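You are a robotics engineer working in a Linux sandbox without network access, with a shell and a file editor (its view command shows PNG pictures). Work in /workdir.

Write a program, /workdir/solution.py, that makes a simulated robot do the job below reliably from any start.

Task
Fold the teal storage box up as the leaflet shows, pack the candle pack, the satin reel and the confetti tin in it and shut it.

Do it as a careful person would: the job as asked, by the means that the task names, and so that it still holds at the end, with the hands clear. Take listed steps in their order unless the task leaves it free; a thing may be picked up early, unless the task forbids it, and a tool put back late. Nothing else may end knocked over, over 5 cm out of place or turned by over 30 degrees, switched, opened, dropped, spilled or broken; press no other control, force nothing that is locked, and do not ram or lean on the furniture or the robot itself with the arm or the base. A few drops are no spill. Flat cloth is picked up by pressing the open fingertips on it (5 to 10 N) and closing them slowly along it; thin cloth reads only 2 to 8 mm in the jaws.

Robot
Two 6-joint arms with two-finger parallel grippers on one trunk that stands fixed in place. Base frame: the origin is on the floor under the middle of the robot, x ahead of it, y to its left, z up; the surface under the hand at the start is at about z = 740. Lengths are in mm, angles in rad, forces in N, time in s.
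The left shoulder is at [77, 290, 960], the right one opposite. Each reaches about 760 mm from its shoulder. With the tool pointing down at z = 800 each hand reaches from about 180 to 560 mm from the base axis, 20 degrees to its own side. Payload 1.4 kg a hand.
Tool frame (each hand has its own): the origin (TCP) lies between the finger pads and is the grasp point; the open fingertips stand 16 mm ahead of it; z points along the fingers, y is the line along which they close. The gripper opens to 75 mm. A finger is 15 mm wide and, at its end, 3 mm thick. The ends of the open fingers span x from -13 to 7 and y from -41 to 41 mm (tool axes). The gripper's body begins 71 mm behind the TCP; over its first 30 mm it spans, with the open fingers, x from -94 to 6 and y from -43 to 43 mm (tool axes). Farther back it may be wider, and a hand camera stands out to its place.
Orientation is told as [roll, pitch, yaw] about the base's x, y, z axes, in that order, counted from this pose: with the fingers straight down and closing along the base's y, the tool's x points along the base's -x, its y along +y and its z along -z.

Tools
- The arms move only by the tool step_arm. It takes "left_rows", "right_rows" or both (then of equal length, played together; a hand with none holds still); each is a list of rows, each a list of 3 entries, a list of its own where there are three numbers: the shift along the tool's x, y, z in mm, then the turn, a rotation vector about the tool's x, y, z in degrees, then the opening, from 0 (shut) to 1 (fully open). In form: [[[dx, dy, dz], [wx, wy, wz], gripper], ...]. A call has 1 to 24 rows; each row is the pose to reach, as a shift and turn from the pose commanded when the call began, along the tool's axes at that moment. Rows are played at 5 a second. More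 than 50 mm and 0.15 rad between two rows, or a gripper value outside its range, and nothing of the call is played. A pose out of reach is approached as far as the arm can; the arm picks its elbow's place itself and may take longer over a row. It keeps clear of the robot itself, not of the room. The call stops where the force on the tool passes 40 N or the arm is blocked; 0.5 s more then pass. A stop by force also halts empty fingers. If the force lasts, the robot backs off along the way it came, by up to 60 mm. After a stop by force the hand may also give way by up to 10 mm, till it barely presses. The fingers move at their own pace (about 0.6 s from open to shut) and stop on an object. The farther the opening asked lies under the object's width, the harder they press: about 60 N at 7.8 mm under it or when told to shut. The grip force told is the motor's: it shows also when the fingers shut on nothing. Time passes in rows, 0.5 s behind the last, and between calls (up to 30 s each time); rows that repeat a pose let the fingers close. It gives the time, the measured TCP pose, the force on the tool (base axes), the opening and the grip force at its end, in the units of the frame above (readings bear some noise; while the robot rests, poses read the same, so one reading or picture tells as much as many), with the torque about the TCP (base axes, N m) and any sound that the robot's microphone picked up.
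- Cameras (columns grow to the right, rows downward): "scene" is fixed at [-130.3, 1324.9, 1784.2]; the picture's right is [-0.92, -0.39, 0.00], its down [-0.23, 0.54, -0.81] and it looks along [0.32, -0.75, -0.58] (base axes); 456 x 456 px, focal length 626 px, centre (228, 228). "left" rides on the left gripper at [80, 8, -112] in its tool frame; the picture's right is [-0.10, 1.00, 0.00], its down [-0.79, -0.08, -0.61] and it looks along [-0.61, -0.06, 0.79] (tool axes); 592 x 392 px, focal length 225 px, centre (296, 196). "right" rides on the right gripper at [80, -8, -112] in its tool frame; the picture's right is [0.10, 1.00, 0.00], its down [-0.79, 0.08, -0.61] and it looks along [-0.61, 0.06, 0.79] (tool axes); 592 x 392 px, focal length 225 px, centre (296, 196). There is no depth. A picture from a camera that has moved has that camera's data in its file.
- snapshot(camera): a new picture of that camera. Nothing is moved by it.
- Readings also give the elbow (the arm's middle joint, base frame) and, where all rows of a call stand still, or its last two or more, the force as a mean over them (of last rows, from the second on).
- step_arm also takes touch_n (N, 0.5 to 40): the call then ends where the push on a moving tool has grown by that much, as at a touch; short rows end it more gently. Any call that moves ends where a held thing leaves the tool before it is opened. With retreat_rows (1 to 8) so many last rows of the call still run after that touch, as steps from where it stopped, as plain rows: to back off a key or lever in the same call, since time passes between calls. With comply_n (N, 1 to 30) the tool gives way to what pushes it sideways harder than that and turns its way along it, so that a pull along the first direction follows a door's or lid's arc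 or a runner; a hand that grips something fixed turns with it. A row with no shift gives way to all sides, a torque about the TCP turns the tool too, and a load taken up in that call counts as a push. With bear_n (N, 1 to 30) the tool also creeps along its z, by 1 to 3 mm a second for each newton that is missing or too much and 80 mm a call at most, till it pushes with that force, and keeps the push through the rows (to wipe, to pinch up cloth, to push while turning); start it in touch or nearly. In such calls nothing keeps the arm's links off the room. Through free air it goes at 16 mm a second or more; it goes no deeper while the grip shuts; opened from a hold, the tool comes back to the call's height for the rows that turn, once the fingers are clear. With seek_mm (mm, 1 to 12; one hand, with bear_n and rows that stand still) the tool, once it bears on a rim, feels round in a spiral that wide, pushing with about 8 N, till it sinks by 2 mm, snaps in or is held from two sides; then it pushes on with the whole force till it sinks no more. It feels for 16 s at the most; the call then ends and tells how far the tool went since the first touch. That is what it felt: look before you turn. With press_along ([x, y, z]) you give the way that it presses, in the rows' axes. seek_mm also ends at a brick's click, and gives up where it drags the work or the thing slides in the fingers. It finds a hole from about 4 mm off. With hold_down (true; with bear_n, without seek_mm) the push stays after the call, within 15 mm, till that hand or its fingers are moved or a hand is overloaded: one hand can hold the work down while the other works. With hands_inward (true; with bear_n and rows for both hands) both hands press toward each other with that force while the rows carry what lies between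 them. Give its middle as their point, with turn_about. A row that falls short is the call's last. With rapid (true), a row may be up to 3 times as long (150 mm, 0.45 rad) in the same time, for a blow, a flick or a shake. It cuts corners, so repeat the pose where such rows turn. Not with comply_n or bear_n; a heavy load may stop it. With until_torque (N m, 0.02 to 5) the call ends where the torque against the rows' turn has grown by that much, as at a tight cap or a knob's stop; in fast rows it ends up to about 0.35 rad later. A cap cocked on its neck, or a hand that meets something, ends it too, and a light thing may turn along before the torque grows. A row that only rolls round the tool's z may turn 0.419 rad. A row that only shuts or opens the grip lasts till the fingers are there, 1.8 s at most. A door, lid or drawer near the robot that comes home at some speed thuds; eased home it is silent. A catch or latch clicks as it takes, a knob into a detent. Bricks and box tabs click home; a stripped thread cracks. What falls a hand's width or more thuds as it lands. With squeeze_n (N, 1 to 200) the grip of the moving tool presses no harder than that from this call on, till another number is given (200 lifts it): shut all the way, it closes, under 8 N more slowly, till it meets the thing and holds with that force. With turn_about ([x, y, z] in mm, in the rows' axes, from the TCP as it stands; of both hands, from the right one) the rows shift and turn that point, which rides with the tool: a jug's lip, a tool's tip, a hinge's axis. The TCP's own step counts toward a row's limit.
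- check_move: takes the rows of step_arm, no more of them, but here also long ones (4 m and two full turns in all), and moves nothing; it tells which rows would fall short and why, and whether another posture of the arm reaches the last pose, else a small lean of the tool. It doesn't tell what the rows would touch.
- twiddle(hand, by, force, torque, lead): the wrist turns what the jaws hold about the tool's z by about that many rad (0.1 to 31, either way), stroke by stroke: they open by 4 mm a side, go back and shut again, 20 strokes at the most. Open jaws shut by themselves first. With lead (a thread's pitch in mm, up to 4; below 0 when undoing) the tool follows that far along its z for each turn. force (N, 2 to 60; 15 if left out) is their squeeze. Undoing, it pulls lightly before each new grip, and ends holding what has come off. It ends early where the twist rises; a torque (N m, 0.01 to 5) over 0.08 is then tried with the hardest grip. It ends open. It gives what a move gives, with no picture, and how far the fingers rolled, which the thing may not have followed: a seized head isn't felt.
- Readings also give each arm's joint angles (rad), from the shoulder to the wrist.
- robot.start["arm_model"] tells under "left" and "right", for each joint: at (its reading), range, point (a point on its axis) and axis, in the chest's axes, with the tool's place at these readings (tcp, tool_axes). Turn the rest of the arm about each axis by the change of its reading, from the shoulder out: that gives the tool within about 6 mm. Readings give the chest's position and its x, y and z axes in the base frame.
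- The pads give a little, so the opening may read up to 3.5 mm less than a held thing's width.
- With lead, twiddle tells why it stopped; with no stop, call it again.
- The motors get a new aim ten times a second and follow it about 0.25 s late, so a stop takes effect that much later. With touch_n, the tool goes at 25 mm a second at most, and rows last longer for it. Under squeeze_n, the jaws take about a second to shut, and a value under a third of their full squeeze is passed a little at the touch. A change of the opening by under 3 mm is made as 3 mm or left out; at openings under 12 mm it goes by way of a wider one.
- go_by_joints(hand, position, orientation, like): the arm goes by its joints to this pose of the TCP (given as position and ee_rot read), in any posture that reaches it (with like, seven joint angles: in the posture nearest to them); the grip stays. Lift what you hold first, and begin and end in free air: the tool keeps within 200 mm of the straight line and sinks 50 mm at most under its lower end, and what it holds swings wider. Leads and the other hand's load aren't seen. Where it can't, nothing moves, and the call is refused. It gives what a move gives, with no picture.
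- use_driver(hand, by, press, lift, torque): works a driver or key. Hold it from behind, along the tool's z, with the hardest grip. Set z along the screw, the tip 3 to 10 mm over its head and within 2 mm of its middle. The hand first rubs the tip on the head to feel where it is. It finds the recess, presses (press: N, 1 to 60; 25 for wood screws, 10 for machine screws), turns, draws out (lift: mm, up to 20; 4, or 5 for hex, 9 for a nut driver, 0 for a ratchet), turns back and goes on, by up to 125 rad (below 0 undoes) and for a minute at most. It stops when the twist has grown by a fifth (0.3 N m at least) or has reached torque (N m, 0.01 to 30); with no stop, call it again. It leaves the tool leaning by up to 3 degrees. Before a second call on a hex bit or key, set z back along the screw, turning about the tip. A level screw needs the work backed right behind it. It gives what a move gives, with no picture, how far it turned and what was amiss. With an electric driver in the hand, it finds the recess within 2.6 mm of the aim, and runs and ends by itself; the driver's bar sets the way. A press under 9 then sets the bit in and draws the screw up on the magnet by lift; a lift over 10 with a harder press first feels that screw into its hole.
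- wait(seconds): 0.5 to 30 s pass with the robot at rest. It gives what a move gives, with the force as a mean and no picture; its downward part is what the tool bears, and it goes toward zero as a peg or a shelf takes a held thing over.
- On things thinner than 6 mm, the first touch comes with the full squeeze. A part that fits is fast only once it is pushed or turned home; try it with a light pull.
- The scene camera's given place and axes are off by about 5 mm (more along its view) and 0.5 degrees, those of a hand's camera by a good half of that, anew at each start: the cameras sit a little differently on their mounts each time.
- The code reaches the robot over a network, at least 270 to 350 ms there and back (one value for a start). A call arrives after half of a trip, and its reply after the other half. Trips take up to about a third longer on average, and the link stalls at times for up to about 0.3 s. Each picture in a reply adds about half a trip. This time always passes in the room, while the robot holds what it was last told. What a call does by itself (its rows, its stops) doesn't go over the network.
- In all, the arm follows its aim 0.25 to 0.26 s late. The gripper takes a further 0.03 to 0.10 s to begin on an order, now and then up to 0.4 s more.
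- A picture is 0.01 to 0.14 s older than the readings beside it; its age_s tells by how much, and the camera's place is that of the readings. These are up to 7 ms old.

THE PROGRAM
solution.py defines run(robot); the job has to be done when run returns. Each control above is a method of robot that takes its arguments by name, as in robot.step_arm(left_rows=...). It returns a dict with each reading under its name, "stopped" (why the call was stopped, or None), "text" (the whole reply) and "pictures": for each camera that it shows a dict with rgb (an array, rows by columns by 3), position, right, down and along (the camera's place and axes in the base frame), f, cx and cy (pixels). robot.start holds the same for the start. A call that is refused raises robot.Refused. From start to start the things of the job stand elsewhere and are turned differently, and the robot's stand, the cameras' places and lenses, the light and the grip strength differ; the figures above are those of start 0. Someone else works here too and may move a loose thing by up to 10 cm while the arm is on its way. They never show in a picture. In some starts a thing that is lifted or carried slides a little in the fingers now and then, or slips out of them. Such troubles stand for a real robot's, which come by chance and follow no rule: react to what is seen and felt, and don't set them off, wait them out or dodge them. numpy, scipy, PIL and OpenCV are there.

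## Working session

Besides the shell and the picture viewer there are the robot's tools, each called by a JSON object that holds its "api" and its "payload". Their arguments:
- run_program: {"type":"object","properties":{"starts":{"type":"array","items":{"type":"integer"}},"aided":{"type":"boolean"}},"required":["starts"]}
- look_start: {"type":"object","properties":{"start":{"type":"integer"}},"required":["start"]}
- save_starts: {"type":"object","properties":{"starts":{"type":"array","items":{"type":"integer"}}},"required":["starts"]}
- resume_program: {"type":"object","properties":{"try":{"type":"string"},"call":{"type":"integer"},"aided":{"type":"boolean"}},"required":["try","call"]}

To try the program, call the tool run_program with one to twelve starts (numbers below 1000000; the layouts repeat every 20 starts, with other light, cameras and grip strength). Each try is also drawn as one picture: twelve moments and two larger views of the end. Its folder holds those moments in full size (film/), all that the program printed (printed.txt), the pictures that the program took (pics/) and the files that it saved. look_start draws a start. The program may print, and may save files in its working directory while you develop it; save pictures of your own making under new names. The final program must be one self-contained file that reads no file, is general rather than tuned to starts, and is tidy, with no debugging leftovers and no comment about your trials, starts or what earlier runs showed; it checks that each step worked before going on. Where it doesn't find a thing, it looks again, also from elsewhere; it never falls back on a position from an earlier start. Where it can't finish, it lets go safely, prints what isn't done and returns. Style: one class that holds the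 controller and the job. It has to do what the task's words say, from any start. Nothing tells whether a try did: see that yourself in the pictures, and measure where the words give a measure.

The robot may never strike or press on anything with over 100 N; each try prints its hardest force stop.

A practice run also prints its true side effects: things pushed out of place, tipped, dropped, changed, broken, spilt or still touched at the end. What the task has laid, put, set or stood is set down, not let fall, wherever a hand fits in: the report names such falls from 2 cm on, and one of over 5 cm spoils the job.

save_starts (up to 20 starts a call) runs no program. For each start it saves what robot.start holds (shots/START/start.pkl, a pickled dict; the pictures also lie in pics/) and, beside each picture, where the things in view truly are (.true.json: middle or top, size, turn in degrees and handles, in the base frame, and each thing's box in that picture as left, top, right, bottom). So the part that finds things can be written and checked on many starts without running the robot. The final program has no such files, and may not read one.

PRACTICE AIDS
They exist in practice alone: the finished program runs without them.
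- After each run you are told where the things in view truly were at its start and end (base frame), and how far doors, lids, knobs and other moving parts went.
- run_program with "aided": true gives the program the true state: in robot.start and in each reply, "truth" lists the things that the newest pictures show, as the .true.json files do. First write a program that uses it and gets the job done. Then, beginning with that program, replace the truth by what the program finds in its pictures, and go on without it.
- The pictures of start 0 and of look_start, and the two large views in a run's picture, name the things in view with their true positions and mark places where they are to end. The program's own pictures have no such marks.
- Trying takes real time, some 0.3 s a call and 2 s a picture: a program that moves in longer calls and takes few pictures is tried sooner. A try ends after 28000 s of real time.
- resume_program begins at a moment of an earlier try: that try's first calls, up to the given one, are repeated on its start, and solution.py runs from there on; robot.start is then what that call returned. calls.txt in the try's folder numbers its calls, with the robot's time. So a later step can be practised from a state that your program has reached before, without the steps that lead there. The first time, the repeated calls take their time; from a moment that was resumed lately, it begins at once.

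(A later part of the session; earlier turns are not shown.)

```bash
cd /workdir; cat parts/70_sides.py parts/85_lid.py
```

```text
    # ------------------------------------------------------------------ side walls

    def poke(self, name, spot, degrees, attitude, clear=0.0, **others):
        """Pose, gap and force with which the shut fingertips hold a spot of a panel at an angle from outside."""
        i = self.index[name]
        frame = self.panel_frames(self.folded({name: degrees, **others}))[i]
        inward = frame[:3, 2]
        tip = max((attitude[:3, :3] @ (x, y, 0) for x in (-5, 6.5) for y in (-1.8, 1.8)), key=inward.dot)
        point = self.apply(frame, (*spot, -self.CARD / 2 - clear - inward @ tip))
        lever = (spot - self.hinge_points[i, :2]) @ self.panels[name][1]
        length = np.ptp(np.array(self.panels[name][3]) @ self.hinge_axes[i, :2])
        force = 0 if clear else self.CREASE_STIFFNESS * length * (degrees - self.sprung(degrees)) / lever
        return self.frame(attitude[:3, :3], point), 0, force * inward

    def fold_ear(self, hand, wall):
        """Push an ear far into the box and hold it there, so that it stays turned in."""
        name, side = f"{hand} {wall} ear", self.SIDE[hand]
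        spot, first, last = map(np.array, self.EARS[name])

        def at(degrees, clear=0.0):
            return self.poke(name, spot, degrees, self.grip((0, 0, 0), *(first + (last - first) * degrees / 140)), clear)

        start, away = self.angle(name), self.shift(45 * side, 0, 30)
        self.move(150, **{hand: [(away @ at(start, 28)[0], 0), at(start, 28)]})
        self.move(60, 2, **{hand: [at(a) for a in np.linspace(start, 148, 9)]})
        for _ in range(4):
            short = max(side * (self.where(hand) - at(148)[0])[0, 3] - 1.5, 0)
            self.move(30, 3, **{hand: (self.shift(-side * min(short, 10)) @ self.aimed(hand), 0, self.push[hand])})
        self.move(90, **{hand: [at(115, 1), at(95, 1), at(75, 12)]})
        self.move(150, **{hand: away @ self.aimed(hand)})
        self.expect(name, 90, 6)
        self.expect(wall, self.angle(wall), 5)
        self.disturb(7)
        self.look("left", "right", creases=[name])

    def fold_right_ears(self):
        self.hold_front()
        self.fold_ear("right", "front")
        self.fold_ear("right", "back")

    def ear_grip(self, y, z):
        return self.grip((91, y, z), 90, 38)

    def draw_ear_down(self):
        """With both right ears pinched lightly, slide down the front one and take the back one along.

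        Tells whether the back wall then stands upright.
        """
        for _ in range(4):
            self.creep("right", self.apply(self.swing("back", self.UPRIGHT - self.angle("back")), self.where("right")[:3, 3]))
            self.expect("back", self.UPRIGHT - 1, 4)
            self.look("left", "right")
            if self.angle("back") > self.UPRIGHT - 3:
                return self.angle("back") < self.UPRIGHT + 1.4
        return False

    def hold_ears(self):
        """Pinch the tips of both right ears together: one hand then keeps the front and the back wall upright."""
        if "right" in self.holding:
            return
        if "left" not in self.holding:
            self.hold_front()
        self.move(140, right=[(self.shift(50) @ self.ear_grip(-10, 100), 44), self.ear_grip(-10, 75)])
        self.look("left", "right")
        ear, drawn = (self.swing("back", degrees - 90) @ self.grip((91, 30, 27), 90, 46) for degrees in (self.angle("back"), 86))
        self.move(70, 2, {"squeeze_n": 200}, right=[ear, (ear, 0)])
        self.move(60, 1, right=[drawn, drawn, (drawn, 36), self.ear_grip(12, 23)])
        self.expect("back", 77, 5)
        self.look("left", "right")
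        for _ in range(6):
            self.move(60, right=[(self.where("right"), 22), self.ear_grip(12, 23)])
            self.move(60, 3, {"squeeze_n": 2.5}, right=(self.ear_grip(12, 23), 0))
            if self.await_jaws("right") < 5 and self.reading["right_gripper_force"] < 11 and self.draw_ear_down():
                break
        else:
            raise RuntimeError("the back wall does not follow its ear")
        self.move(25, 3, {"squeeze_n": 200}, right=self.where("right"))
        self.move(25, right=(self.where("right"), 0, np.array([0, 0, -6.0])))
        self.holding["right"] = "right back ear"
        self.let_go("left")
        self.move(150, left=self.grip((-190, -30, 120), 30, 30))
        for name in ("front", "back", "right front ear", "right back ear"):
            self.expect(name, 89, 2 if "ear" in name else 10)
        self.disturb(3)
        self.look("left", "right")
        if not self.holds_card("right") or min(self.angle("front"), self.angle("back")) < 83:
            raise RuntimeError("the right ears are not both held")

    def fold_left_ears(self):
        self.hold_ears()
        self.move(150, left=(self.grip((-210, 50, 90), 80, 50, 10), 0))
        self.fold_ear("left", "back")
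        self.move(150, left=self.grip((-200, -20, 90), 50, 40, 40))
        self.fold_ear("left", "front")

    def roll_side(self, hand):
        """Lift a side flap and lead it over the ears with one finger while the other backs its outer wall."""
        side, holder = self.SIDE[hand], next(iter(self.holding))
        x, y = self.state[self.BOX_STATE][:2]

        def led(x, z, lean, gap, force=(0, 0)):
            attitude = self.rot([0, np.radians(lean) * side, 0]) @ self.grip((0, 0, 0), 90, 31)[:3, :3]
            return (self.frame(attitude, (x * side, -4, z)) @ self.shift(y=-side * gap / 2), gap,
                    np.array([force[0] * side, 0, force[1]]))

        self.reshape(self.place(x, y, -90, 19, 0, 12 * side))
        flat = self.inverse(self.box()) @ self.frame(self.rot([0, 0, -np.pi / 2]), (x, y, self.TABLE))
        self.move(150, **{hand: (flat @ led(255, 110, 48, 0)[0], 0)})
        self.look("left", "right")
        self.move(70, **{hand: [flat @ led(x, z, 50, 0)[0] for x, z in ((240, 45), (200, 32))]})
        self.reshape(self.place(x, y), press={holder: 4})
        self.move(45, **{hand: [led(180, 70, 50, 0), led(150, 97, 50, 30), led(112, 108, 50, 69), led(76, 102, 50, 69)]})
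        for name, degrees in (("outer", 87), ("top", 20), ("inner", 10)):
            self.expect(f"{hand} {name}", degrees, 10)
        self.look("left", "right")
        self.clicks = 0
        self.move(50, **{hand: [led(49, 86, 48, 70, (-2, -0.5)), led(43, 64, 32, 62, (-1.5, -1.5)), led(48, 44, 16, 50, (0, -2.5)),
                                led(58, 26, 2, 39, (0, -2.5)), led(68, 16, 0, 29, (0, -1.5))]})
        for _ in range(3):
            self.move(30, 4, **{hand: led(90, 21, 0, 0)})
            if not 13 < self.await_jaws(hand) < 30:
                break
            self.move(40, **{hand: [led(66, 24, 0, 33), led(68, 12, 0, 29, (0, -1))]})
        self.lock_side(hand)

    def lock_side(self, hand):
        """Pinch the rolled wall, then tilt the hand so that the inner finger drives the tabs into their slots."""
        side, rolled = self.SIDE[hand], 6.5 < self.gap_now(hand) < 13
        for name, degrees in (("outer", 90), ("top", 81), ("inner", 99), ("front ear", 90), ("back ear", 90)):
            self.expect(f"{hand} {name}", degrees, 0.5)
        if not rolled:
            raise RuntimeError(f"the {hand} wall did not roll over the ears")
        for _ in range(4):
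            held = self.where(hand)
            for degrees in (0, 6, 12, 14):
                if self.clicks < 2:
                    tilted = self.about([0, -np.radians(degrees) * side, 0], held[:3, 3] + (0, 0, 18)) @ held
                    self.move(30, 3, {"squeeze_n": 8}, **{hand: (tilted, 0, np.array([2.0 * side, 0, -4]) * (degrees > 0))})
            self.let_go(hand, 28, 0)
            self.move(50, **{hand: self.side_grip(hand)})
            if self.clicks >= 2:
                break
            self.move(40, 4, **{hand: (self.side_grip(hand), 0)})
        self.let_go(hand, 30, 60)
        self.expect("front", self.UPRIGHT, 1)
        self.expect("back", self.UPRIGHT, 2)
        self.look("left", "right")
        if not self.clicks:
            raise RuntimeError(f"the tabs of the {hand} wall did not click")

    def side_grip(self, hand):
        return self.grip((90 * self.SIDE[hand], -4, 24), 90, 31)

    def hold_side(self):
        """Have the left hand hold the box by its finished left wall."""
        if "left" not in self.holding:
            self.move(140, left=(self.side_grip("left") @ self.shift(z=-60), 36))
            self.move(60, 3, {"squeeze_n": 30}, left=[self.side_grip("left"), (self.side_grip("left"), 0)])
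            self.grasp("left", "left back ear", 90)

    def close_left(self):
        self.hold_ears()
        self.roll_side("left")

    def close_right(self):
        self.hold_side()
        if "right" in self.holding:
            self.let_go("right", 30, 20)
            self.move(120, right=[self.shift(x, -10, 58) @ self.aimed("right") for x in (0, 60)])
            self.expect("right front ear", 85, 4)
            self.expect("right back ear", 85, 4)
        self.look("left", "right")
        self.roll_side("right")

    def present_box(self):
        """Set the box where the right hand reaches into it, and stand back to watch it."""
        self.hold_side()
        self.move(150, right=self.shift(150, -20, 30) @ self.side_grip("right") @ self.shift(z=-60))
        self.reshape(self.place(390, 90))
        self.let_go("left", 30, 60)
        self.move(150, left=self.shift(-60, 0, 30) @ self.aimed("left"))
        self.home("left")
        self.disturb(4)
        self.look("left", "right")

    # ------------------------------------------------------------------ the lid

    def take_flaps(self, **names):
        """Take hold of flaps of the upright lid, each hand from its own side."""
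        held = {}
        for hand, name in names.items():
            side, (x, y, lean) = self.SIDE[hand], (57, 256, 90) if name == "tuck" else (115, 178, 49)
            upright = self.panel_frames()[self.index[name]] @ self.frame(self.rot([-np.pi / 2, 0, 0]), (x * side, y, 0))
            held[hand] = upright @ self.grip((0, 0, 0), 90 + 90 * side, lean)
        self.move(150, **{hand: (pose @ self.shift(z=-65), 44) for hand, pose in held.items()})
        self.look("left", "right")
        self.move(50, 3, **{hand: [pose, (pose, 0)] for hand, pose in held.items()})
        for hand, name in names.items():
            self.grasp(hand, name, self.angle(name))

    def crease_lid(self):
        """Fold each wing well over, and the tuck forward, while the other hand holds the lid by a wing."""
        self.take_flaps(left="left wing", right="right wing")
        self.reshape(self.place(400, 90), {"right wing": 115})
        self.look("left", "right")
        self.reshape(angles={"right wing": 55, "left wing": 115})
        self.look("left", "right")
        self.reshape(self.place(410, 160), {"left wing": 56})
        self.let_go("right", 30, 60)
        self.take_flaps(right="tuck")
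        self.reshape(angles={"tuck": 97})
        self.look("left", "right")
        self.reshape(self.place(410, 50), {"tuck": 48})
        self.let_go("right", 30, 70)
        self.let_go("left", 30, 60)
        self.disturb(5)
        self.look("left", "right")

    def wings_in(self):
        return self.angle("lid") > 28 and min(self.angle("left wing"), self.angle("right wing")) > 80

    def enter_wings(self):
        """On each side, push the wing in with one finger and tip the lid with the other until the wings are inside the walls."""
        def astride(hand, lid, degrees, gap, press=0.0, clear=0.0):
            side, name = self.SIDE[hand], hand + " wing"
            attitude = self.rot([np.radians(0.75 * lid), 0, 0]) @ self.grip((0, 0, 0), 90 + 98 * side, 58)[:3, :3]
            tip = self.poke(name, ((82 + min(gap, 37)) * side, 196), max(degrees, self.angle(name)), attitude, lid=lid)[0]
            return self.shift(clear * side) @ tip @ self.shift(y=-side * gap / 2), gap, press * np.array([0, -0.3, -1])

        def both(*stages):
            return {hand: [astride(hand, *stage) for stage in stages] for hand in self.HANDS}

        lid = self.angle("lid")
        self.move(150, **both((lid, 0, 50, 0, 35), (lid, 0, 50, 0, 20)))
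        self.look("left", "right")
        self.move(40, 1, **both((lid, 0, 50), (lid, 80, 50), (lid, 100, 50), (lid, 108, 37)))
        self.move(40, 3, **both((20, 108, 37, 2), (40, 108, 36, 3), (55, 108, 32, 3), (63, 108, 30, 3)))
        self.move(40, **both((62, 88, 31, 1), (62, 88, 31, 1, 8)))
        self.move(80, **both((60, 88, 50, 0, 40)))
        self.expect("lid", 44, 8)
        self.expect("back", 90.5, 1)
        self.expect("left wing", 88, 2)
        self.expect("right wing", 88, 2)
        self.disturb(12)
        self.look("left", "right", creases=("lid", "left wing", "right wing"))
        if not self.wings_in():
            raise RuntimeError("the wings are not inside the walls")

    def tuck_in(self):
        """With the left hand behind the box, fold the tuck under with one finger and push the lid down with the other."""
        def astride(lid, tuck, force=(0, 0), down=38, clear=(0, 0)):
            frames = self.panel_frames(self.folded({"lid": lid, "tuck": tuck}))
            on_tuck = self.apply(frames[self.index["tuck"]], (10, 228 + down, -self.CARD / 2 - clear[0]))
            on_lid = self.apply(frames[self.index["lid"]], (10, 210, -self.CARD / 2 - clear[1]))
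            _, y, z = on_lid - on_tuck
            attitude = self.rot([np.arctan2(z, y), 0, 0]) @ self.grip((0, 0, 0), 180, 35)[:3, :3]
            return self.frame(attitude, (on_tuck + on_lid) / 2) @ self.shift(z=-3.5), np.hypot(y, z), np.r_[0, force]

        if not self.wings_in():
            self.enter_wings()
        fence, (pose, gap, _) = self.grip((0, 61, 42), 40, 40, -15), astride(self.angle("lid"), self.angle("tuck"), clear=(0, 25))
        self.move(150, left=[(self.shift(-125, 15, 45) @ fence, 0), self.shift(0, 16) @ fence],
                  right=[(self.shift(110, 0, 40) @ pose, gap), self.shift(z=30) @ pose])
        self.look("left", "right")
        lid, tuck = self.angle("lid"), self.angle("tuck")
        stages = [astride(lid, tuck, clear=(0, 25)), astride(max(lid, 44), max(tuck, 74), (0.5, -1.5), clear=(0, 15)),
                  astride(46, 94, (2, -1.5)), astride(48, 110, (2.8, -1)), astride(53, 120, (2.9, -1.3)),
                  astride(63, 116, (2.7, -2.2)), astride(70, 108, (1.5, -3), 32), astride(76, 101, (0, -3), 14, (18, 0))]
        self.move(25, 1, left=[(fence, 0, force * (0, -0.8, 0)) for _, _, force in stages], right=stages)
        self.move(70, left=self.shift(0, 16) @ fence, right=self.shift(z=55) @ self.aimed("right"))
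        self.move(150, left=self.shift(-120, 16, 40) @ fence)
        self.home("left", "right")
        self.expect("lid", 74, 5)
        self.expect("tuck", 101, 3)
        self.disturb(12)
        self.look("left", "right", creases=("lid", "tuck"))
        if self.angle("lid") < 62 or self.angle("tuck") < 85:
            raise RuntimeError("the tuck is not inside the front wall")

    def press_lid(self):
        def at(lid, clear=0.0):
            return self.poke("lid", (0, 210), lid, self.grip((0, 0, 0), 150, 25), clear)[0]

        start = self.angle("lid")
        self.move(150, right=(at(start, 30), 0))
        self.look("left", "right")
        self.move(30, 20, right=[at(start), (at(max(start, 80)), 0, np.array([0, 0, -3.0])), (at(91), 0, np.array([0, 0, -5.0]))])
        bottomed = self.where("right")[2, 3] < 69
        self.move(40, right=[at(90), at(90, 40)])
        self.home("right")
        self.expect("lid", 90, 6)
        self.expect("tuck", 89, 1)
        self.disturb(5)
        self.look("left", "right")
        if not bottomed or self.angle("lid") < 84:
            raise RuntimeError("the lid is not down")
```

```bash
cd /workdir; cat parts/40_see.py parts/45_lens.py
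```

```text
    # ------------------------------------------------------------------ seeing

    def told_camera(self, picture):
        axes = np.array([picture["right"], picture["down"], picture["along"]]).T
        return self.frame(Rotation.from_matrix(axes).as_matrix(), picture["position"])

    def lens(self, hand, errors=None):
        """The camera's true pose on its hand."""
        errors = self.state[self.ARM_STATE[hand]] if errors is None else errors
        mount = self.mount[hand]
        return self.frame(self.rot(errors[15:18]) @ mount[:3, :3], mount[:3, 3] + errors[12:15])

    def camera(self, view, errors=None):
        return self.true_pose(view["hand"], view["joints"], errors) @ self.lens(view["hand"], errors)

    @staticmethod
    def project(view, points):
        return points[..., :2] / np.maximum(points[..., 2:], 1.0) * view["f"] + (view["cx"] - 0.5, view["cy"] - 0.5)

    def hand_solids(self, gap, margin=0.0):
        """Corner points of convex solids that make up a hand, in its own frame."""
        solids = []
        for sign in (-1, 1):
            for pair in zip(self.FINGER, self.FINGER[1:]):
                solids.append([(x, sign * y, z + margin * (z == 0)) for z, back, thick in pair
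                               for x in (back - margin, 6.5 + margin) for y in (gap / 2 - margin, gap / 2 + thick + margin)])
        solids.append([(x, y, z) for x in (-94, 6.5 + margin) for y in (-45 - margin, 45 + margin) for z in (-76 + margin, -100)])
        solids.append([(x, y, z) for x in (-78, -10) for y in (-34, 34) for z in (-100, -230)])
        return np.array(solids, float)

    def take_view(self, hand, picture=None):
        """A hand camera's picture with its tealness and a mask of where the hands hide the scene."""
        view = dict(picture or self.robot.snapshot(camera=hand)["pictures"][hand], hand=hand)
        told = self.told_camera(view) @ self.inverse(self.mount[hand])
        view["joints"] = self.solve_joints(hand, told, self.joints(hand))[0]
        red, green, blue = cv2.split(cv2.GaussianBlur(view["rgb"].astype(np.float32), (0, 0), 0.7))
        view["teal"] = np.minimum((green + blue) / 2, green * 1.04) - red
        view["purity"] = view["teal"] / (green + 12) * (blue < 1.25 * green + 4)
        view["hidden"] = np.zeros(red.shape, np.float32)
        to_camera = self.inverse(self.camera(view))
        for other in self.HANDS:
            pose = self.inverse(self.lens(hand)) if other == hand else to_camera @ self.true_pose(other, self.joints(other))
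            for solid in self.apply(pose, self.hand_solids(self.reading[other + "_finger_gap"], 2.5)):
                if solid[:, 2].max() > 20 and (other == hand or solid[:, 2].min() > 5):
                    corners = self.project(view, solid[solid[:, 2] > 5])
                    cv2.fillConvexPoly(view["hidden"], cv2.convexHull(corners.round().astype(np.int32)), 1.0)
        view["hidden"][int(1.6 * view["cy"]):, int(0.45 * view["cx"]):int(1.55 * view["cx"])] = 1
        view["rays"] = self.sample_rays(view)
        return view

    def edge_model(self, view, state):
        """The edge points that a view should show in a state, with their pixels and outward directions."""
        frames = self.panel_frames(state)
        eye = self.inverse(self.box(state)) @ self.camera(view, state[self.ARM_STATE[view["hand"]]])
        numbers, points, across, tangents = self.visible_rim(frames, eye[:3, 3])
        to_camera = self.inverse(eye)
        local = self.apply(to_camera, points)
        pixels = self.project(view, local)
        keep = (local[:, 2] > 25) & (np.abs(pixels - (view["cx"], view["cy"])) < (view["cx"] - 3, view["cy"] - 3)).all(1)
        keep[keep] = view["hidden"][pixels[keep, 1].astype(int), pixels[keep, 0].astype(int)] == 0
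        pixels, local = pixels[keep], local[keep]
        normals = (self.project(view, local + tangents[keep] @ eye[:3, :3]) - pixels)[:, ::-1] * (1, -1)
        normals /= np.linalg.norm(normals, axis=1, keepdims=True) + 1e-9
        outward = ((self.project(view, local + across[keep] @ eye[:3, :3]) - pixels) * normals).sum(1)
        return {"numbers": numbers[keep], "points": points[keep], "local": local, "pixels": pixels,
                "normals": normals * np.sign(outward)[:, None], "scale": np.abs(outward), "frames": frames, "eye": eye}

    @staticmethod
    def find_edges(view, model, windows):
        """Along each normal, the offset of the likeliest step down from teal, and whether there is one."""
        count = len(model["pixels"])
        if not count:
            return np.zeros(0), np.zeros(0, bool)
        windows = np.broadcast_to(windows, count)[:, None]
        half = np.ceil(windows.max()) + 2.5
        offsets = np.arange(-half, half + 0.1, 0.5)
        grid = (model["pixels"][:, None] + model["normals"][:, None] * offsets[:, None]).astype(np.float32)
        teal, purity, hidden = (cv2.remap(view[key], grid, None, cv2.INTER_LINEAR, borderValue=border)
                                for key, border in (("teal", 0), ("purity", 0), ("hidden", 1)))
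        offsets, slope = offsets[4:-4], teal[:, 2:-6] - teal[:, 6:-2]
        drop = (teal[:, 1:-7] - np.minimum(teal[:, 6:-2], teal[:, 7:-1])) / np.maximum(teal[:, 1:-7], 18)
        valid = (purity[:, :-8] > 0.22) & (hidden[:, :-8] + hidden[:, 8:] == 0) & (drop > 0.35) & (np.abs(offsets) <= windows)
        valid[:, 1:-1] &= (slope[:, 1:-1] >= slope[:, 2:]) & (slope[:, 1:-1] >= slope[:, :-2])
        merit = valid * np.minimum(drop, 0.7) * np.exp(-0.8 * (offsets / windows) ** 2)
        best, rows = np.clip(merit.argmax(1), 1, len(offsets) - 2), np.arange(count)
        before, at, after = slope[rows, best - 1], slope[rows, best], slope[rows, best + 1]
        return offsets[best] + 0.25 * np.clip((before - after) / (before - 2 * at + after + 1e-6), -1, 1), merit[rows, best] > 0

    def edge_jacobian(self, view, state, model):
        """How each edge point moves along its normal in the picture with each part of the state."""
        local, normals, arm = model["local"], model["normals"], self.ARM_STATE[view["hand"]]
        pull = np.c_[normals, -(normals * local[:, :2]).sum(1) / local[:, 2]] * view["f"] / local[:, 2:]
        camera, box = self.camera(view, state[arm]), self.box(state)
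        if "twists" not in view:
            view["twists"] = np.array([self.twist(camera, self.camera(view, state[arm] + step)) / 1e-5
                                       for step in np.eye(24) * 1e-5]).T
        jac = np.zeros((len(local), len(state)))
        in_room, in_box = pull @ camera[:3, :3].T, pull @ model["eye"][:3, :3].T
        jac[:, arm] = -np.c_[in_room, np.cross(local @ camera[:3, :3].T, in_room)] @ view["twists"]
        jac[:, self.BOX_STATE] = np.c_[in_room, np.cross(model["points"] @ box[:3, :3].T, in_room)]
        for i, frame in list(enumerate(model["frames"]))[1:]:
            moved = self.carried[self.rim_owner[model["numbers"]], i]
            lever = model["points"][moved] - self.apply(frame, self.hinge_points[i])
            jac[moved, self.CREASE_STATE + i] = np.cross(lever, in_box[moved]) @ frame[:3, :3] @ self.hinge_axes[i]
        return jac

    def fit(self, views, state, widths=(24, 16, 10, 6, 4, 3, 2, 2)):
        """Pull a state onto the edges seen, held by the present estimate; gives it and its covariance."""
        cov = self.cov
        for width in widths:
            parts = []
            for view in views:
                model = self.edge_model(view, state)
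                jac = self.edge_jacobian(view, state, model)
                slack = 1.2 + 0.6 * model["scale"]
                windows = np.maximum(np.minimum(2.5 * np.sqrt(((jac @ self.cov) * jac).sum(1)) + slack, width), slack)
                offsets, found = self.find_edges(view, model, windows)
                parts.append(np.c_[jac, offsets, windows, np.hypot(1.0, 1.2 * model["scale"])][found])
            parts = np.vstack(parts)
            jac, (offsets, windows, sigmas) = parts[:, :-3], parts[:, -3:].T
            offsets = offsets + jac @ (state - self.state)
            change = state - self.state
            for spread in (1.0, 0.6, 0.4, 0.4):
                weights = 1 / (1 + ((offsets - jac @ change) / (spread * windows)) ** 2) ** 2 / (sigmas ** 2 + (windows / 5) ** 2)
                cov = np.linalg.solve(np.eye(len(state)) + self.cov @ (jac.T * weights) @ jac, self.cov)
                change = cov @ (jac.T * weights) @ offsets
            state = self.state + change
        return state, (cov + cov.T) / 2

    def support(self, view, state=None, panels=None, slack=1.5):
        """How many of the edge points due in a view are found there, and how many are due."""
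        model = self.edge_model(view, self.state if state is None else state)
        found = self.find_edges(view, model, slack + 0.5 * model["scale"])[1]
        if panels:
            found = found[np.isin(self.rim_owner[model["numbers"]], [self.index[p] for p in panels])]
        return int(found.sum()), len(found)

    def age(self, view):
        """The local part of an arm's error fades as the arm moves on."""
        hand = view["hand"]
        kept = 0.9 * np.exp(-np.linalg.norm(view["joints"] - self.seen_at[hand]) / 0.3)
        local = np.arange(self.ARM_STATE[hand].stop - 6, self.ARM_STATE[hand].stop)
        self.state[local] *= kept
        self.cov[local] *= kept
        self.cov[:, local] *= kept
        self.cov[local, local] += (1 - kept ** 2) * np.square(self.ARM_SIGMA[-6:])
        self.seen_at[hand] = view["joints"]

    def expect(self, name, degrees, spread):
        """Start a crease's estimate afresh."""
        i = self.CREASE_STATE + self.index[name]
        self.cov[i], self.cov[:, i] = 0, 0
        self.state[i], self.cov[i, i] = np.radians(degrees), np.radians(spread) ** 2

    def disturb(self, slide, lift=0.0):
        """Allow that the box has slid or tipped by about so many mm."""
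        self.cov[self.BOX_STATE, self.BOX_STATE] += np.diag(np.square([slide, slide, lift, lift / 80, lift / 80, slide / 120]))

    def sample_rays(self, view):
        """A grid of a view's rays, which of them meet teal, and which end too far off for that to be telling."""
        teal, hidden = view["purity"] > 0.25, view["hidden"] > 0
        rows, columns = np.multiply(np.nonzero((teal & ~hidden | ~binary_fill_holes(teal | hidden))[::9, ::9]), 9)
        rays, camera = np.c_[columns - view["cx"], rows - view["cy"], np.full(len(rows), view["f"])], self.camera(view)
        ways = rays @ camera[:3, :3].T
        ends = camera[:3, 3] + ways * (self.TABLE - camera[2, 3]) / np.minimum(ways[:, 2:], -1)
        return rays, teal[rows, columns], (ends[:, 0] > 690) | (np.abs(ends[:, 1] - 100) > 450)

    def mismatch(self, views, state):
        """How badly the box's silhouette in a state covers the teal in some views, from 0 to 1."""
        wrong, right = 0, 30
        to_panels = np.linalg.inv(self.box(state) @ self.panel_frames(state))
        for view in views:
            rays, teal, far = view["rays"]
            eyes = to_panels @ self.camera(view, state[self.ARM_STATE[view["hand"]]])
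            rays = rays @ eyes[:, :3, :3].transpose(0, 2, 1)
            depth = -eyes[:, 2:3, 3] / rays[..., 2]
            hit = self.panel_at(eyes[:, None, :2, 3] + rays[..., :2] * depth[..., None])
            covered = ((hit == np.arange(len(eyes))[:, None]) & (depth > 0)).any(0)
            wrong, right = wrong + np.where(covered, ~teal, teal & ~far).sum(), right + (covered & teal).sum()
        return wrong / (wrong + right)

    def search(self, views, state, place=True, creases=()):
        """Vary the box's place on the table and some creases, one at a time, for the best silhouette."""
        spans = {self.CREASE_STATE + self.index[name]: 1.2 for name in creases}
        if place:
            spans.update(zip(self.BOX_STATE.start + np.array([0, 1, 5]), (100, 100, 0.4)))
        for zoom in (1, 0.6, 0.4, 0.25, 0.15, 0.08):
            for i, span in spans.items():
                trials = state + np.outer((0, 1, -1, 2, -2, 3, -3, 4, -4), np.eye(len(state))[i]) * span * zoom / 4
                state = min(trials, key=lambda trial: self.mismatch(views, trial) + 0.01 * abs(trial[i] - self.state[i]) / span)
        return state

    def agreement(self, views, state):
        """How well a state explains some views: the share of its edges found, less its silhouette's mismatch."""
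        found, due = np.sum([self.support(view, state) for view in views], axis=0)
        return (found + 15) / (due + 25) - self.mismatch(views, state)

    def observe(self, hands, creases=()):
        """Update the estimate from new pictures. Where they agree badly with it, search for a box that no hand holds
        and for the angles of some creases. Gives how far the box then turned out to be from where it was thought."""
        views = self.views = [self.take_view(hand) for hand in hands]
        for view in views:
            self.age(view)
        best, before, moved = self.fit(views, self.state), self.box(), 0.0
        merit = self.agreement(views, best[0])
        if creases or (merit < 0.55 and not self.holding):
            self.state = self.search(views, self.state, not self.holding, creases)
            self.disturb(0 if self.holding else 12)
            for name in creases:
                self.expect(name, self.angle(name), 8)
            other = self.fit(views, self.state)
            if self.agreement(views, other[0]) > merit + 0.12:
                best, moved = other, np.linalg.norm(self.twist(before, self.box(other[0]))[:2])
        self.state, self.cov = best
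        return moved

    def look(self, *hands, creases=()):
        if self.observe(hands, creases) > 25:
            raise RuntimeError("the box has shifted")
        return self.views

    def overhead(self, view, image, height, cell):
        """An image laid out on a level plane, rows along x from 100 and columns along y from -500."""
        x, y = np.meshgrid(np.arange(100, 800, cell), np.arange(-500, 600, cell), indexing="ij")
        local = self.apply(self.inverse(self.camera(view)), np.stack([x, y, np.full(x.shape, height)], -1))
        return cv2.remap(image, self.project(view, local).astype(np.float32), None, cv2.INTER_LINEAR) * (local[..., 2] > 20)

    def locate_blank(self, view):
        """Search the table for the flat blank's outline and fit it; tells whether it is there."""
        cell, size = 5.0, 125
        vote = np.where(view["purity"] > 0.25, 1, -1).astype(np.float32) * (1 - view["hidden"])
        table = np.pad(self.overhead(view, vote, self.TABLE + self.CARD, cell), size // 2).astype(np.float32)
        x, y = (np.indices((size, size)) - size // 2) * cell
        best = (-np.inf,)
        for yaw in np.radians(np.arange(-270, 90, 4)):
            shape = self.panel_at(np.stack([x * np.cos(yaw) + y * np.sin(yaw), y * np.cos(yaw) - x * np.sin(yaw)], -1)) >= 0
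            shape = shape.astype(np.float32)
            merit = cv2.matchTemplate(table, 2 * shape - cv2.dilate(shape, np.ones((7, 7))), cv2.TM_CCORR)
            _, top, _, (column, row) = cv2.minMaxLoc(merit)
            best = max(best, (top, 100 + row * cell, -500 + column * cell, yaw))
        self.state[self.BOX_STATE] = (best[1], best[2], self.TABLE, 0, 0, best[3])
        self.disturb(20)
        state, cov = self.fit([view], self.state)
        found, due = self.support(view, state)
        if found < max(80, 0.5 * due):
            return False
        self.state, self.cov = state, cov
        return True

    def fit_lens(self, view):
        """Refine where the camera sits on its hand from the outline of the open fingers."""
        hand = view["hand"]
        half = self.reading[hand + "_finger_gap"] / 2
        points, tangents, outward = [], [], []
        for sign in (-1, 1):
            for start, end, count, side in self.FINGER_OUTLINE:
                line = (np.linspace(start, end, count) + (0, half, 0)) * (1, sign, 1)
                points += list(line)
                tangents += [(line[-1] - line[0]) * 0.01] * count
                outward += [np.multiply(side, (1, sign, 1))] * count
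        points = np.array(points)
        light = cv2.GaussianBlur(view["rgb"][..., 1].astype(np.float32), (0, 0), 0.7)
        arm = self.ARM_STATE[hand]
        state = self.state
        for width in (14, 10, 6, 4, 2, 2):
            lens = self.lens(hand, state[arm])
            pixels, ahead, beside = (self.project(view, self.apply(self.inverse(lens), points + step))
                                     for step in (0, tangents, outward))
            normals = (ahead - pixels)[:, ::-1] * (1, -1)
            normals *= (np.sign(((beside - pixels) * normals).sum(1)) / np.linalg.norm(normals, axis=1))[:, None]
            offsets = np.arange(-width - 1, width + 1.1, 0.25)
            grid = (pixels[:, None] + normals[:, None] * offsets[:, None]).astype(np.float32)
            profile = cv2.remap(light, grid, None, cv2.INTER_CUBIC)
            rise = profile[:, 8:] - profile[:, :-8]
            contrast = rise / (profile[:, :-8] + 10)
            contrast[:, 1:-1] *= (rise[:, 1:-1] >= rise[:, 2:]) & (rise[:, 1:-1] >= rise[:, :-2])
            jac = np.zeros((len(points), len(state)))
            for i in range(12, 18):
                nudged = self.inverse(self.lens(hand, state[arm] + np.eye(24)[i] * 1e-4))
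                jac[:, arm.start + i] = ((self.project(view, self.apply(nudged, points)) - pixels) * normals).sum(1) / 1e-4
            change = state - self.state
            seen = offsets[5 + contrast[:, 1:-1].argmax(1)] + jac @ change
            for spread in (1.0, 0.5, 0.3):
                weights = (contrast[:, 1:-1].max(1) > 0.12) / (1 + ((seen - jac @ change) / (spread * width)) ** 2) ** 2
                cov = np.linalg.solve(np.eye(len(state)) + self.cov @ (jac.T * weights) @ jac, self.cov)
                change = cov @ (jac.T * weights) @ seen
            state = self.state + change
        if (weights > 0.3).mean() < 0.65:
            return False
        self.state, self.cov = state, (cov + cov.T) / 2
        return True

    def survey(self):
        """Find the blank, and learn the arms' errors by viewing it from several sides."""
        views = [self.take_view(hand, self.reading["pictures"].get(hand)) for hand in self.HANDS]
        for view in views:
            self.fit_lens(view)
        found = self.locate_blank(views[0])
        for left, right in ((((340, 240, 900), -50, 10), ((370, -20, 900), 60, 15)), (((330, 200, 850), 0, 0), ((340, 0, 840), 20, 25)),
                            (((430, 280, 840), -95, 30), ((420, 40, 850), 100, 25, 60))):
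            room = self.inverse(self.box())
            self.move(150, 1, left=room @ self.grip(*left), right=room @ self.grip(*right))
            found = found or any(self.locate_blank(self.take_view(hand)) for hand in self.HANDS)
            if found:
                self.observe(self.HANDS)
        if not found:
            raise RuntimeError("the blank is not to be seen")
        self.home(*self.HANDS)
        self.observe(self.HANDS)
```

```bash
cd /workdir; cat parts/10_geom.py parts/30_blank.py; cat build.py B S; ls dev; cat dev/*.py | head -150 | tail -5; wc -l dev/*
```

```text
    # ------------------------------------------------------------------ geometry

    @staticmethod
    def rot(vector):
        return cv2.Rodrigues(np.array(vector, float))[0]

    @staticmethod
    def rotvec(matrix):
        return Rotation.from_matrix(matrix[:3, :3]).as_rotvec()

    @staticmethod
    def frame(axes=np.eye(3), origin=(0, 0, 0)):
        pose = np.eye(4)
        pose[:3, :3], pose[:3, 3] = axes, origin
        return pose

    def inverse(self, pose):
        return self.frame(pose[:3, :3].T, -pose[:3, :3].T @ pose[:3, 3])

    def about(self, vector, point):
        axes = self.rot(vector)
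        return self.frame(axes, point - axes @ point)

    def shift(self, x=0.0, y=0.0, z=0.0):
        return self.frame(origin=(x, y, z))

    @staticmethod
    def apply(pose, points):
        return np.asarray(points, float) @ pose[:3, :3].T + pose[:3, 3]

    def twist(self, start, end):
        """Shift and turn, in the outer axes, that take one pose to another."""
        return np.r_[end[:3, 3] - start[:3, 3], self.rotvec(end[:3, :3] @ start[:3, :3].T)]

    def between(self, start, end, part):
        step = self.twist(start, end) * part
        return self.frame(self.rot(step[3:]) @ start[:3, :3], start[:3, 3] + step[:3])

    def grip(self, point, facing, lean=0.0, toward=None):
        """Hand pose at a point: the camera looks toward the compass angle `facing`, and the fingers
        are swung from straight down by `lean` toward the compass angle `toward` (degrees)."""
        way = np.radians(facing if toward is None else toward)
        swing = self.rot(np.radians(lean) * np.array([np.sin(way), -np.cos(way), 0]))
        return self.frame(swing @ self.rot([0, 0, np.radians(facing)]) @ self.FINGERS_DOWN, point)

    # ------------------------------------------------------------------ the blank

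    def build_blank(self):
        """Panels as (parent, outward direction, distance of the crease, outline), and points on their edges."""
        def mirrored(outline):
            return [(-x, y) for x, y in outline[::-1]]

        def whole(half):
            return half + mirrored(half)

        def arc(x, y, radius, start, end):
            return [(x + radius * np.cos(a), y + radius * np.sin(a)) for a in np.radians(np.linspace(start, end, 5))]

        ear = [(90, 59.8), (141, 59.8), (145, 63.8), (145, 100), (119, 114.2), (90, 116)]
        self.panels = {
            "base": (None, None, None, whole([(93.5, -56.5), (93.5, 56.5)])),
            "front": ("base", (0, -1), 56.5, whole(arc(0, -117.3, 11, 90, 0) + [(90, -117.3), (90, -56.5)])),
            "back": ("base", (0, 1), 56.5, whole([(90, 56.5), (90, 117.7)])),
            "lid": ("back", (0, 1), 117.7, whole([(82, 117.7), (82, 228)])),
            "tuck": ("lid", (0, 1), 228, whole([(78.6, 228)] + arc(58, 263.6, 20.6, 0, 90)))}
        sides = {
            "front ear": ("front", 90, [(x, -y) for x, y in ear[::-1]]),
            "back ear": ("back", 90, ear),
            "outer": ("base", 93.5, [(93.5, -58), (154.5, -58), (154.5, 58), (93.5, 58)]),
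            "top": ("outer", 154.5, [(154.5, -54.5), (161.3, -54.3), (161.3, 54.3), (154.5, 54.5)]),
            "inner": ("top", 161.3, [(161.3, -54.3), (223.2, -51), (223.2, 51), (161.3, 54.3)]),
            "wing": ("lid", 82, [(82, 120.5), (92, 122.7), (105, 129.2), (118, 141.3), (129, 155.6),
                                 (136.6, 169), (136.6, 204), (82, 223)])}
        for side, sign in (("right ", 1), ("left ", -1)):
            for name, (parent, crease, outline) in sides.items():
                self.panels[side + name] = (side + parent if parent in sides else parent, (sign, 0), crease,
                                            outline if sign > 0 else mirrored(outline))
        self.index = {name: i for i, name in enumerate(self.panels)}
        self.carried = np.eye(len(self.panels), dtype=bool)
        self.plan = np.full((900, 1000), -1, np.int8)
        self.hinge_axes, self.hinge_points = np.zeros((2, len(self.panels), 3))
        for i, (parent, outward, crease, outline) in enumerate(self.panels.values()):
            cv2.fillPoly(self.plan, [np.round((np.array(outline) + (250, 140)) * 32).astype(np.int32)], i, shift=4)
            if parent:
                self.carried[i] |= self.carried[self.index[parent]]
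                self.hinge_axes[i, :2], self.hinge_points[i, :2] = (outward[1], -outward[0]), np.multiply(outward, crease)
        loops = [(i, panel[3], False) for i, panel in enumerate(self.panels.values())]
        for x in (-87.6, 87.6):
            for y in (-30, 30):
                loops.append((0, [(x - 2.4, y - 11.7), (x - 2.4, y + 11.7), (x + 2.4, y + 11.7), (x + 2.4, y - 11.7)], True))
        rim = []
        for owner, outline, is_slot in loops:
            for start, end in zip(np.array(outline), np.roll(outline, -1, axis=0)):
                length = np.linalg.norm(end - start)
                count = int(length / 4)
                for part in (np.arange(count) + 0.5) / max(count, 1):
                    point, normal = start + part * (end - start), (end - start)[::-1] * (1, -1) / length
                    beyond = -1 if is_slot else self.panel_at(point + 0.8 * normal)
                    if beyond < owner:
                        rim.append([*point, *normal, owner, beyond])
        rim = np.array(rim)
        self.rim_points, self.rim_normals = rim[:, :2], rim[:, 2:4]
        self.rim_owner, self.rim_beyond = rim[:, 4].astype(int), rim[:, 5].astype(int)

    def panel_at(self, points):
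        columns = np.clip(np.round((points[..., 0] + 250) * 2), 0, 999).astype(int)
        rows = np.clip(np.round((points[..., 1] + 140) * 2), 0, 899).astype(int)
        return self.plan[rows, columns]

    def box(self, state=None):
        place = (self.state if state is None else state)[self.BOX_STATE]
        return self.frame(self.rot([place[3], place[4], 0]) @ self.rot([0, 0, place[5]]), place[:3])

    def angle(self, name):
        return np.degrees(self.state[self.CREASE_STATE + self.index[name]])

    def panel_frames(self, state=None):
        """For each panel, the move from the flat blank's middle plane to its place in the box frame."""
        angles = (self.state if state is None else state)[self.CREASE_STATE:]
        frames = [self.shift(z=self.CARD / 2)]
        for i, panel in list(enumerate(self.panels.values()))[1:]:
            frames.append(frames[self.index[panel[0]]] @ self.about(self.hinge_axes[i] * angles[i], self.hinge_points[i]))
        return np.array(frames)

    def visible_rim(self, frames, eye):
        """Edge points that show from an eye: their numbers, places, outward normals and tangents."""
        axes = frames[self.rim_owner, :3, :3]
        points = np.einsum("nij,nj->ni", axes[:, :, :2], self.rim_points) + frames[self.rim_owner, :3, 3]
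        normals = np.einsum("nij,nj->ni", axes[:, :, :2], self.rim_normals)
        tangents = np.cross(axes[:, :, 2], normals)
        views = (eye - points) / np.linalg.norm(eye - points, axis=1, keepdims=True)
        facing = (views * axes[:, :, 2]).sum(1)
        across = np.cross(tangents, views)
        across *= (np.sign((across * normals).sum(1)) / (np.linalg.norm(across, axis=1) + 1e-9))[:, None]
        onward = np.einsum("nij,nj->ni", frames[self.rim_beyond, :3, :2], self.rim_normals)
        cut = self.rim_beyond < 0
        shown = (np.abs(facing) > 0.12) & (cut | ((onward * across).sum(1) < -0.1))
        points = points + np.where(cut[:, None], axes[:, :, 2] * np.sign(facing)[:, None], across) * self.CARD / 2
        for i, frame in enumerate(frames):
            local_eye, local = (eye - frame[:3, 3]) @ frame[:3, :3], (points - frame[:3, 3]) @ frame[:3, :3]
            behind = np.flatnonzero(shown & (local[:, 2] * local_eye[2] < 0) & (self.rim_owner != i) & (self.rim_beyond != i))
            hits = local_eye + (local[behind] - local_eye) * (local_eye[2] / (local_eye[2] - local[behind, 2:]))
            shown[behind[self.panel_at(hits) == i]] = False
        return np.flatnonzero(shown), points[shown], across[shown], tangents[shown]

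#!/usr/bin/env python3
"""build.py exp.py [try call]  |  build.py final"""
import sys,glob,pickle,base64
src=''.join(open(f).read() for f in sorted(glob.glob('/workdir/parts/*.py')))
open('/workdir/dev/core.py','w').write(src)
if len(sys.argv)<2: sys.exit()
if sys.argv[1]=='final':
    src=src.rstrip()+'\n\n\ndef run(robot):\n    BoxPacker(robot).run()\n'
else:
    saved=''
    if len(sys.argv)>2: saved=base64.b64encode(pickle.load(open(glob.glob(f'/workdir/runs/{sys.argv[2]}*')[0]+'/states.pkl','rb'))[int(sys.argv[3])]).decode()
    src+=f'\nSAVED={saved!r}\n'+open('/workdir/dev/harness.py').read()+open('/workdir/dev/common.py').read()+open(sys.argv[1]).read()
compile(src,'s','exec'); open('/workdir/solution.py','w').write(src)
#!/bin/bash
# B "code" [try call]
{ cat /workdir/dev/hooks.py; echo "def experiment(d):"; echo "$1" | sed 's/^/    /'; } > /workdir/dev/e1.py
/workdir/build.py /workdir/dev/e1.py $2 $3
#!/bin/bash
# S run : outcome per start
n=$(basename $(ls -d /workdir/runs/${1}* | tail -1) | cut -d_ -f1); for d in /workdir/runs/${n}_*; do echo "$(basename $d): $(grep STEP $d/log.txt | cut -d' ' -f1 | tr -d '\n') $(grep STEP $d/log.txt | tail -1 | cut -d' ' -f3-)"; grep -E "FAIL|FINISHED|MOVED|Error|\] end|force|thud" $d/log.txt | cut -c1-200; done
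base0.py
common.py
core.py
e1.py
e2.py
harness.py
hooks.py
model0.py
        return Rotation.from_matrix(matrix[:3, :3]).as_rotvec()

    @staticmethod
    def frame(axes=np.eye(3), origin=(0, 0, 0)):
        pose = np.eye(4)
   58 dev/base0.py
    0 dev/common.py
 1367 dev/core.py
   25 dev/e1.py
   27 dev/e2.py
  134 dev/harness.py
   23 dev/hooks.py
  110 dev/model0.py
 1744 total
```

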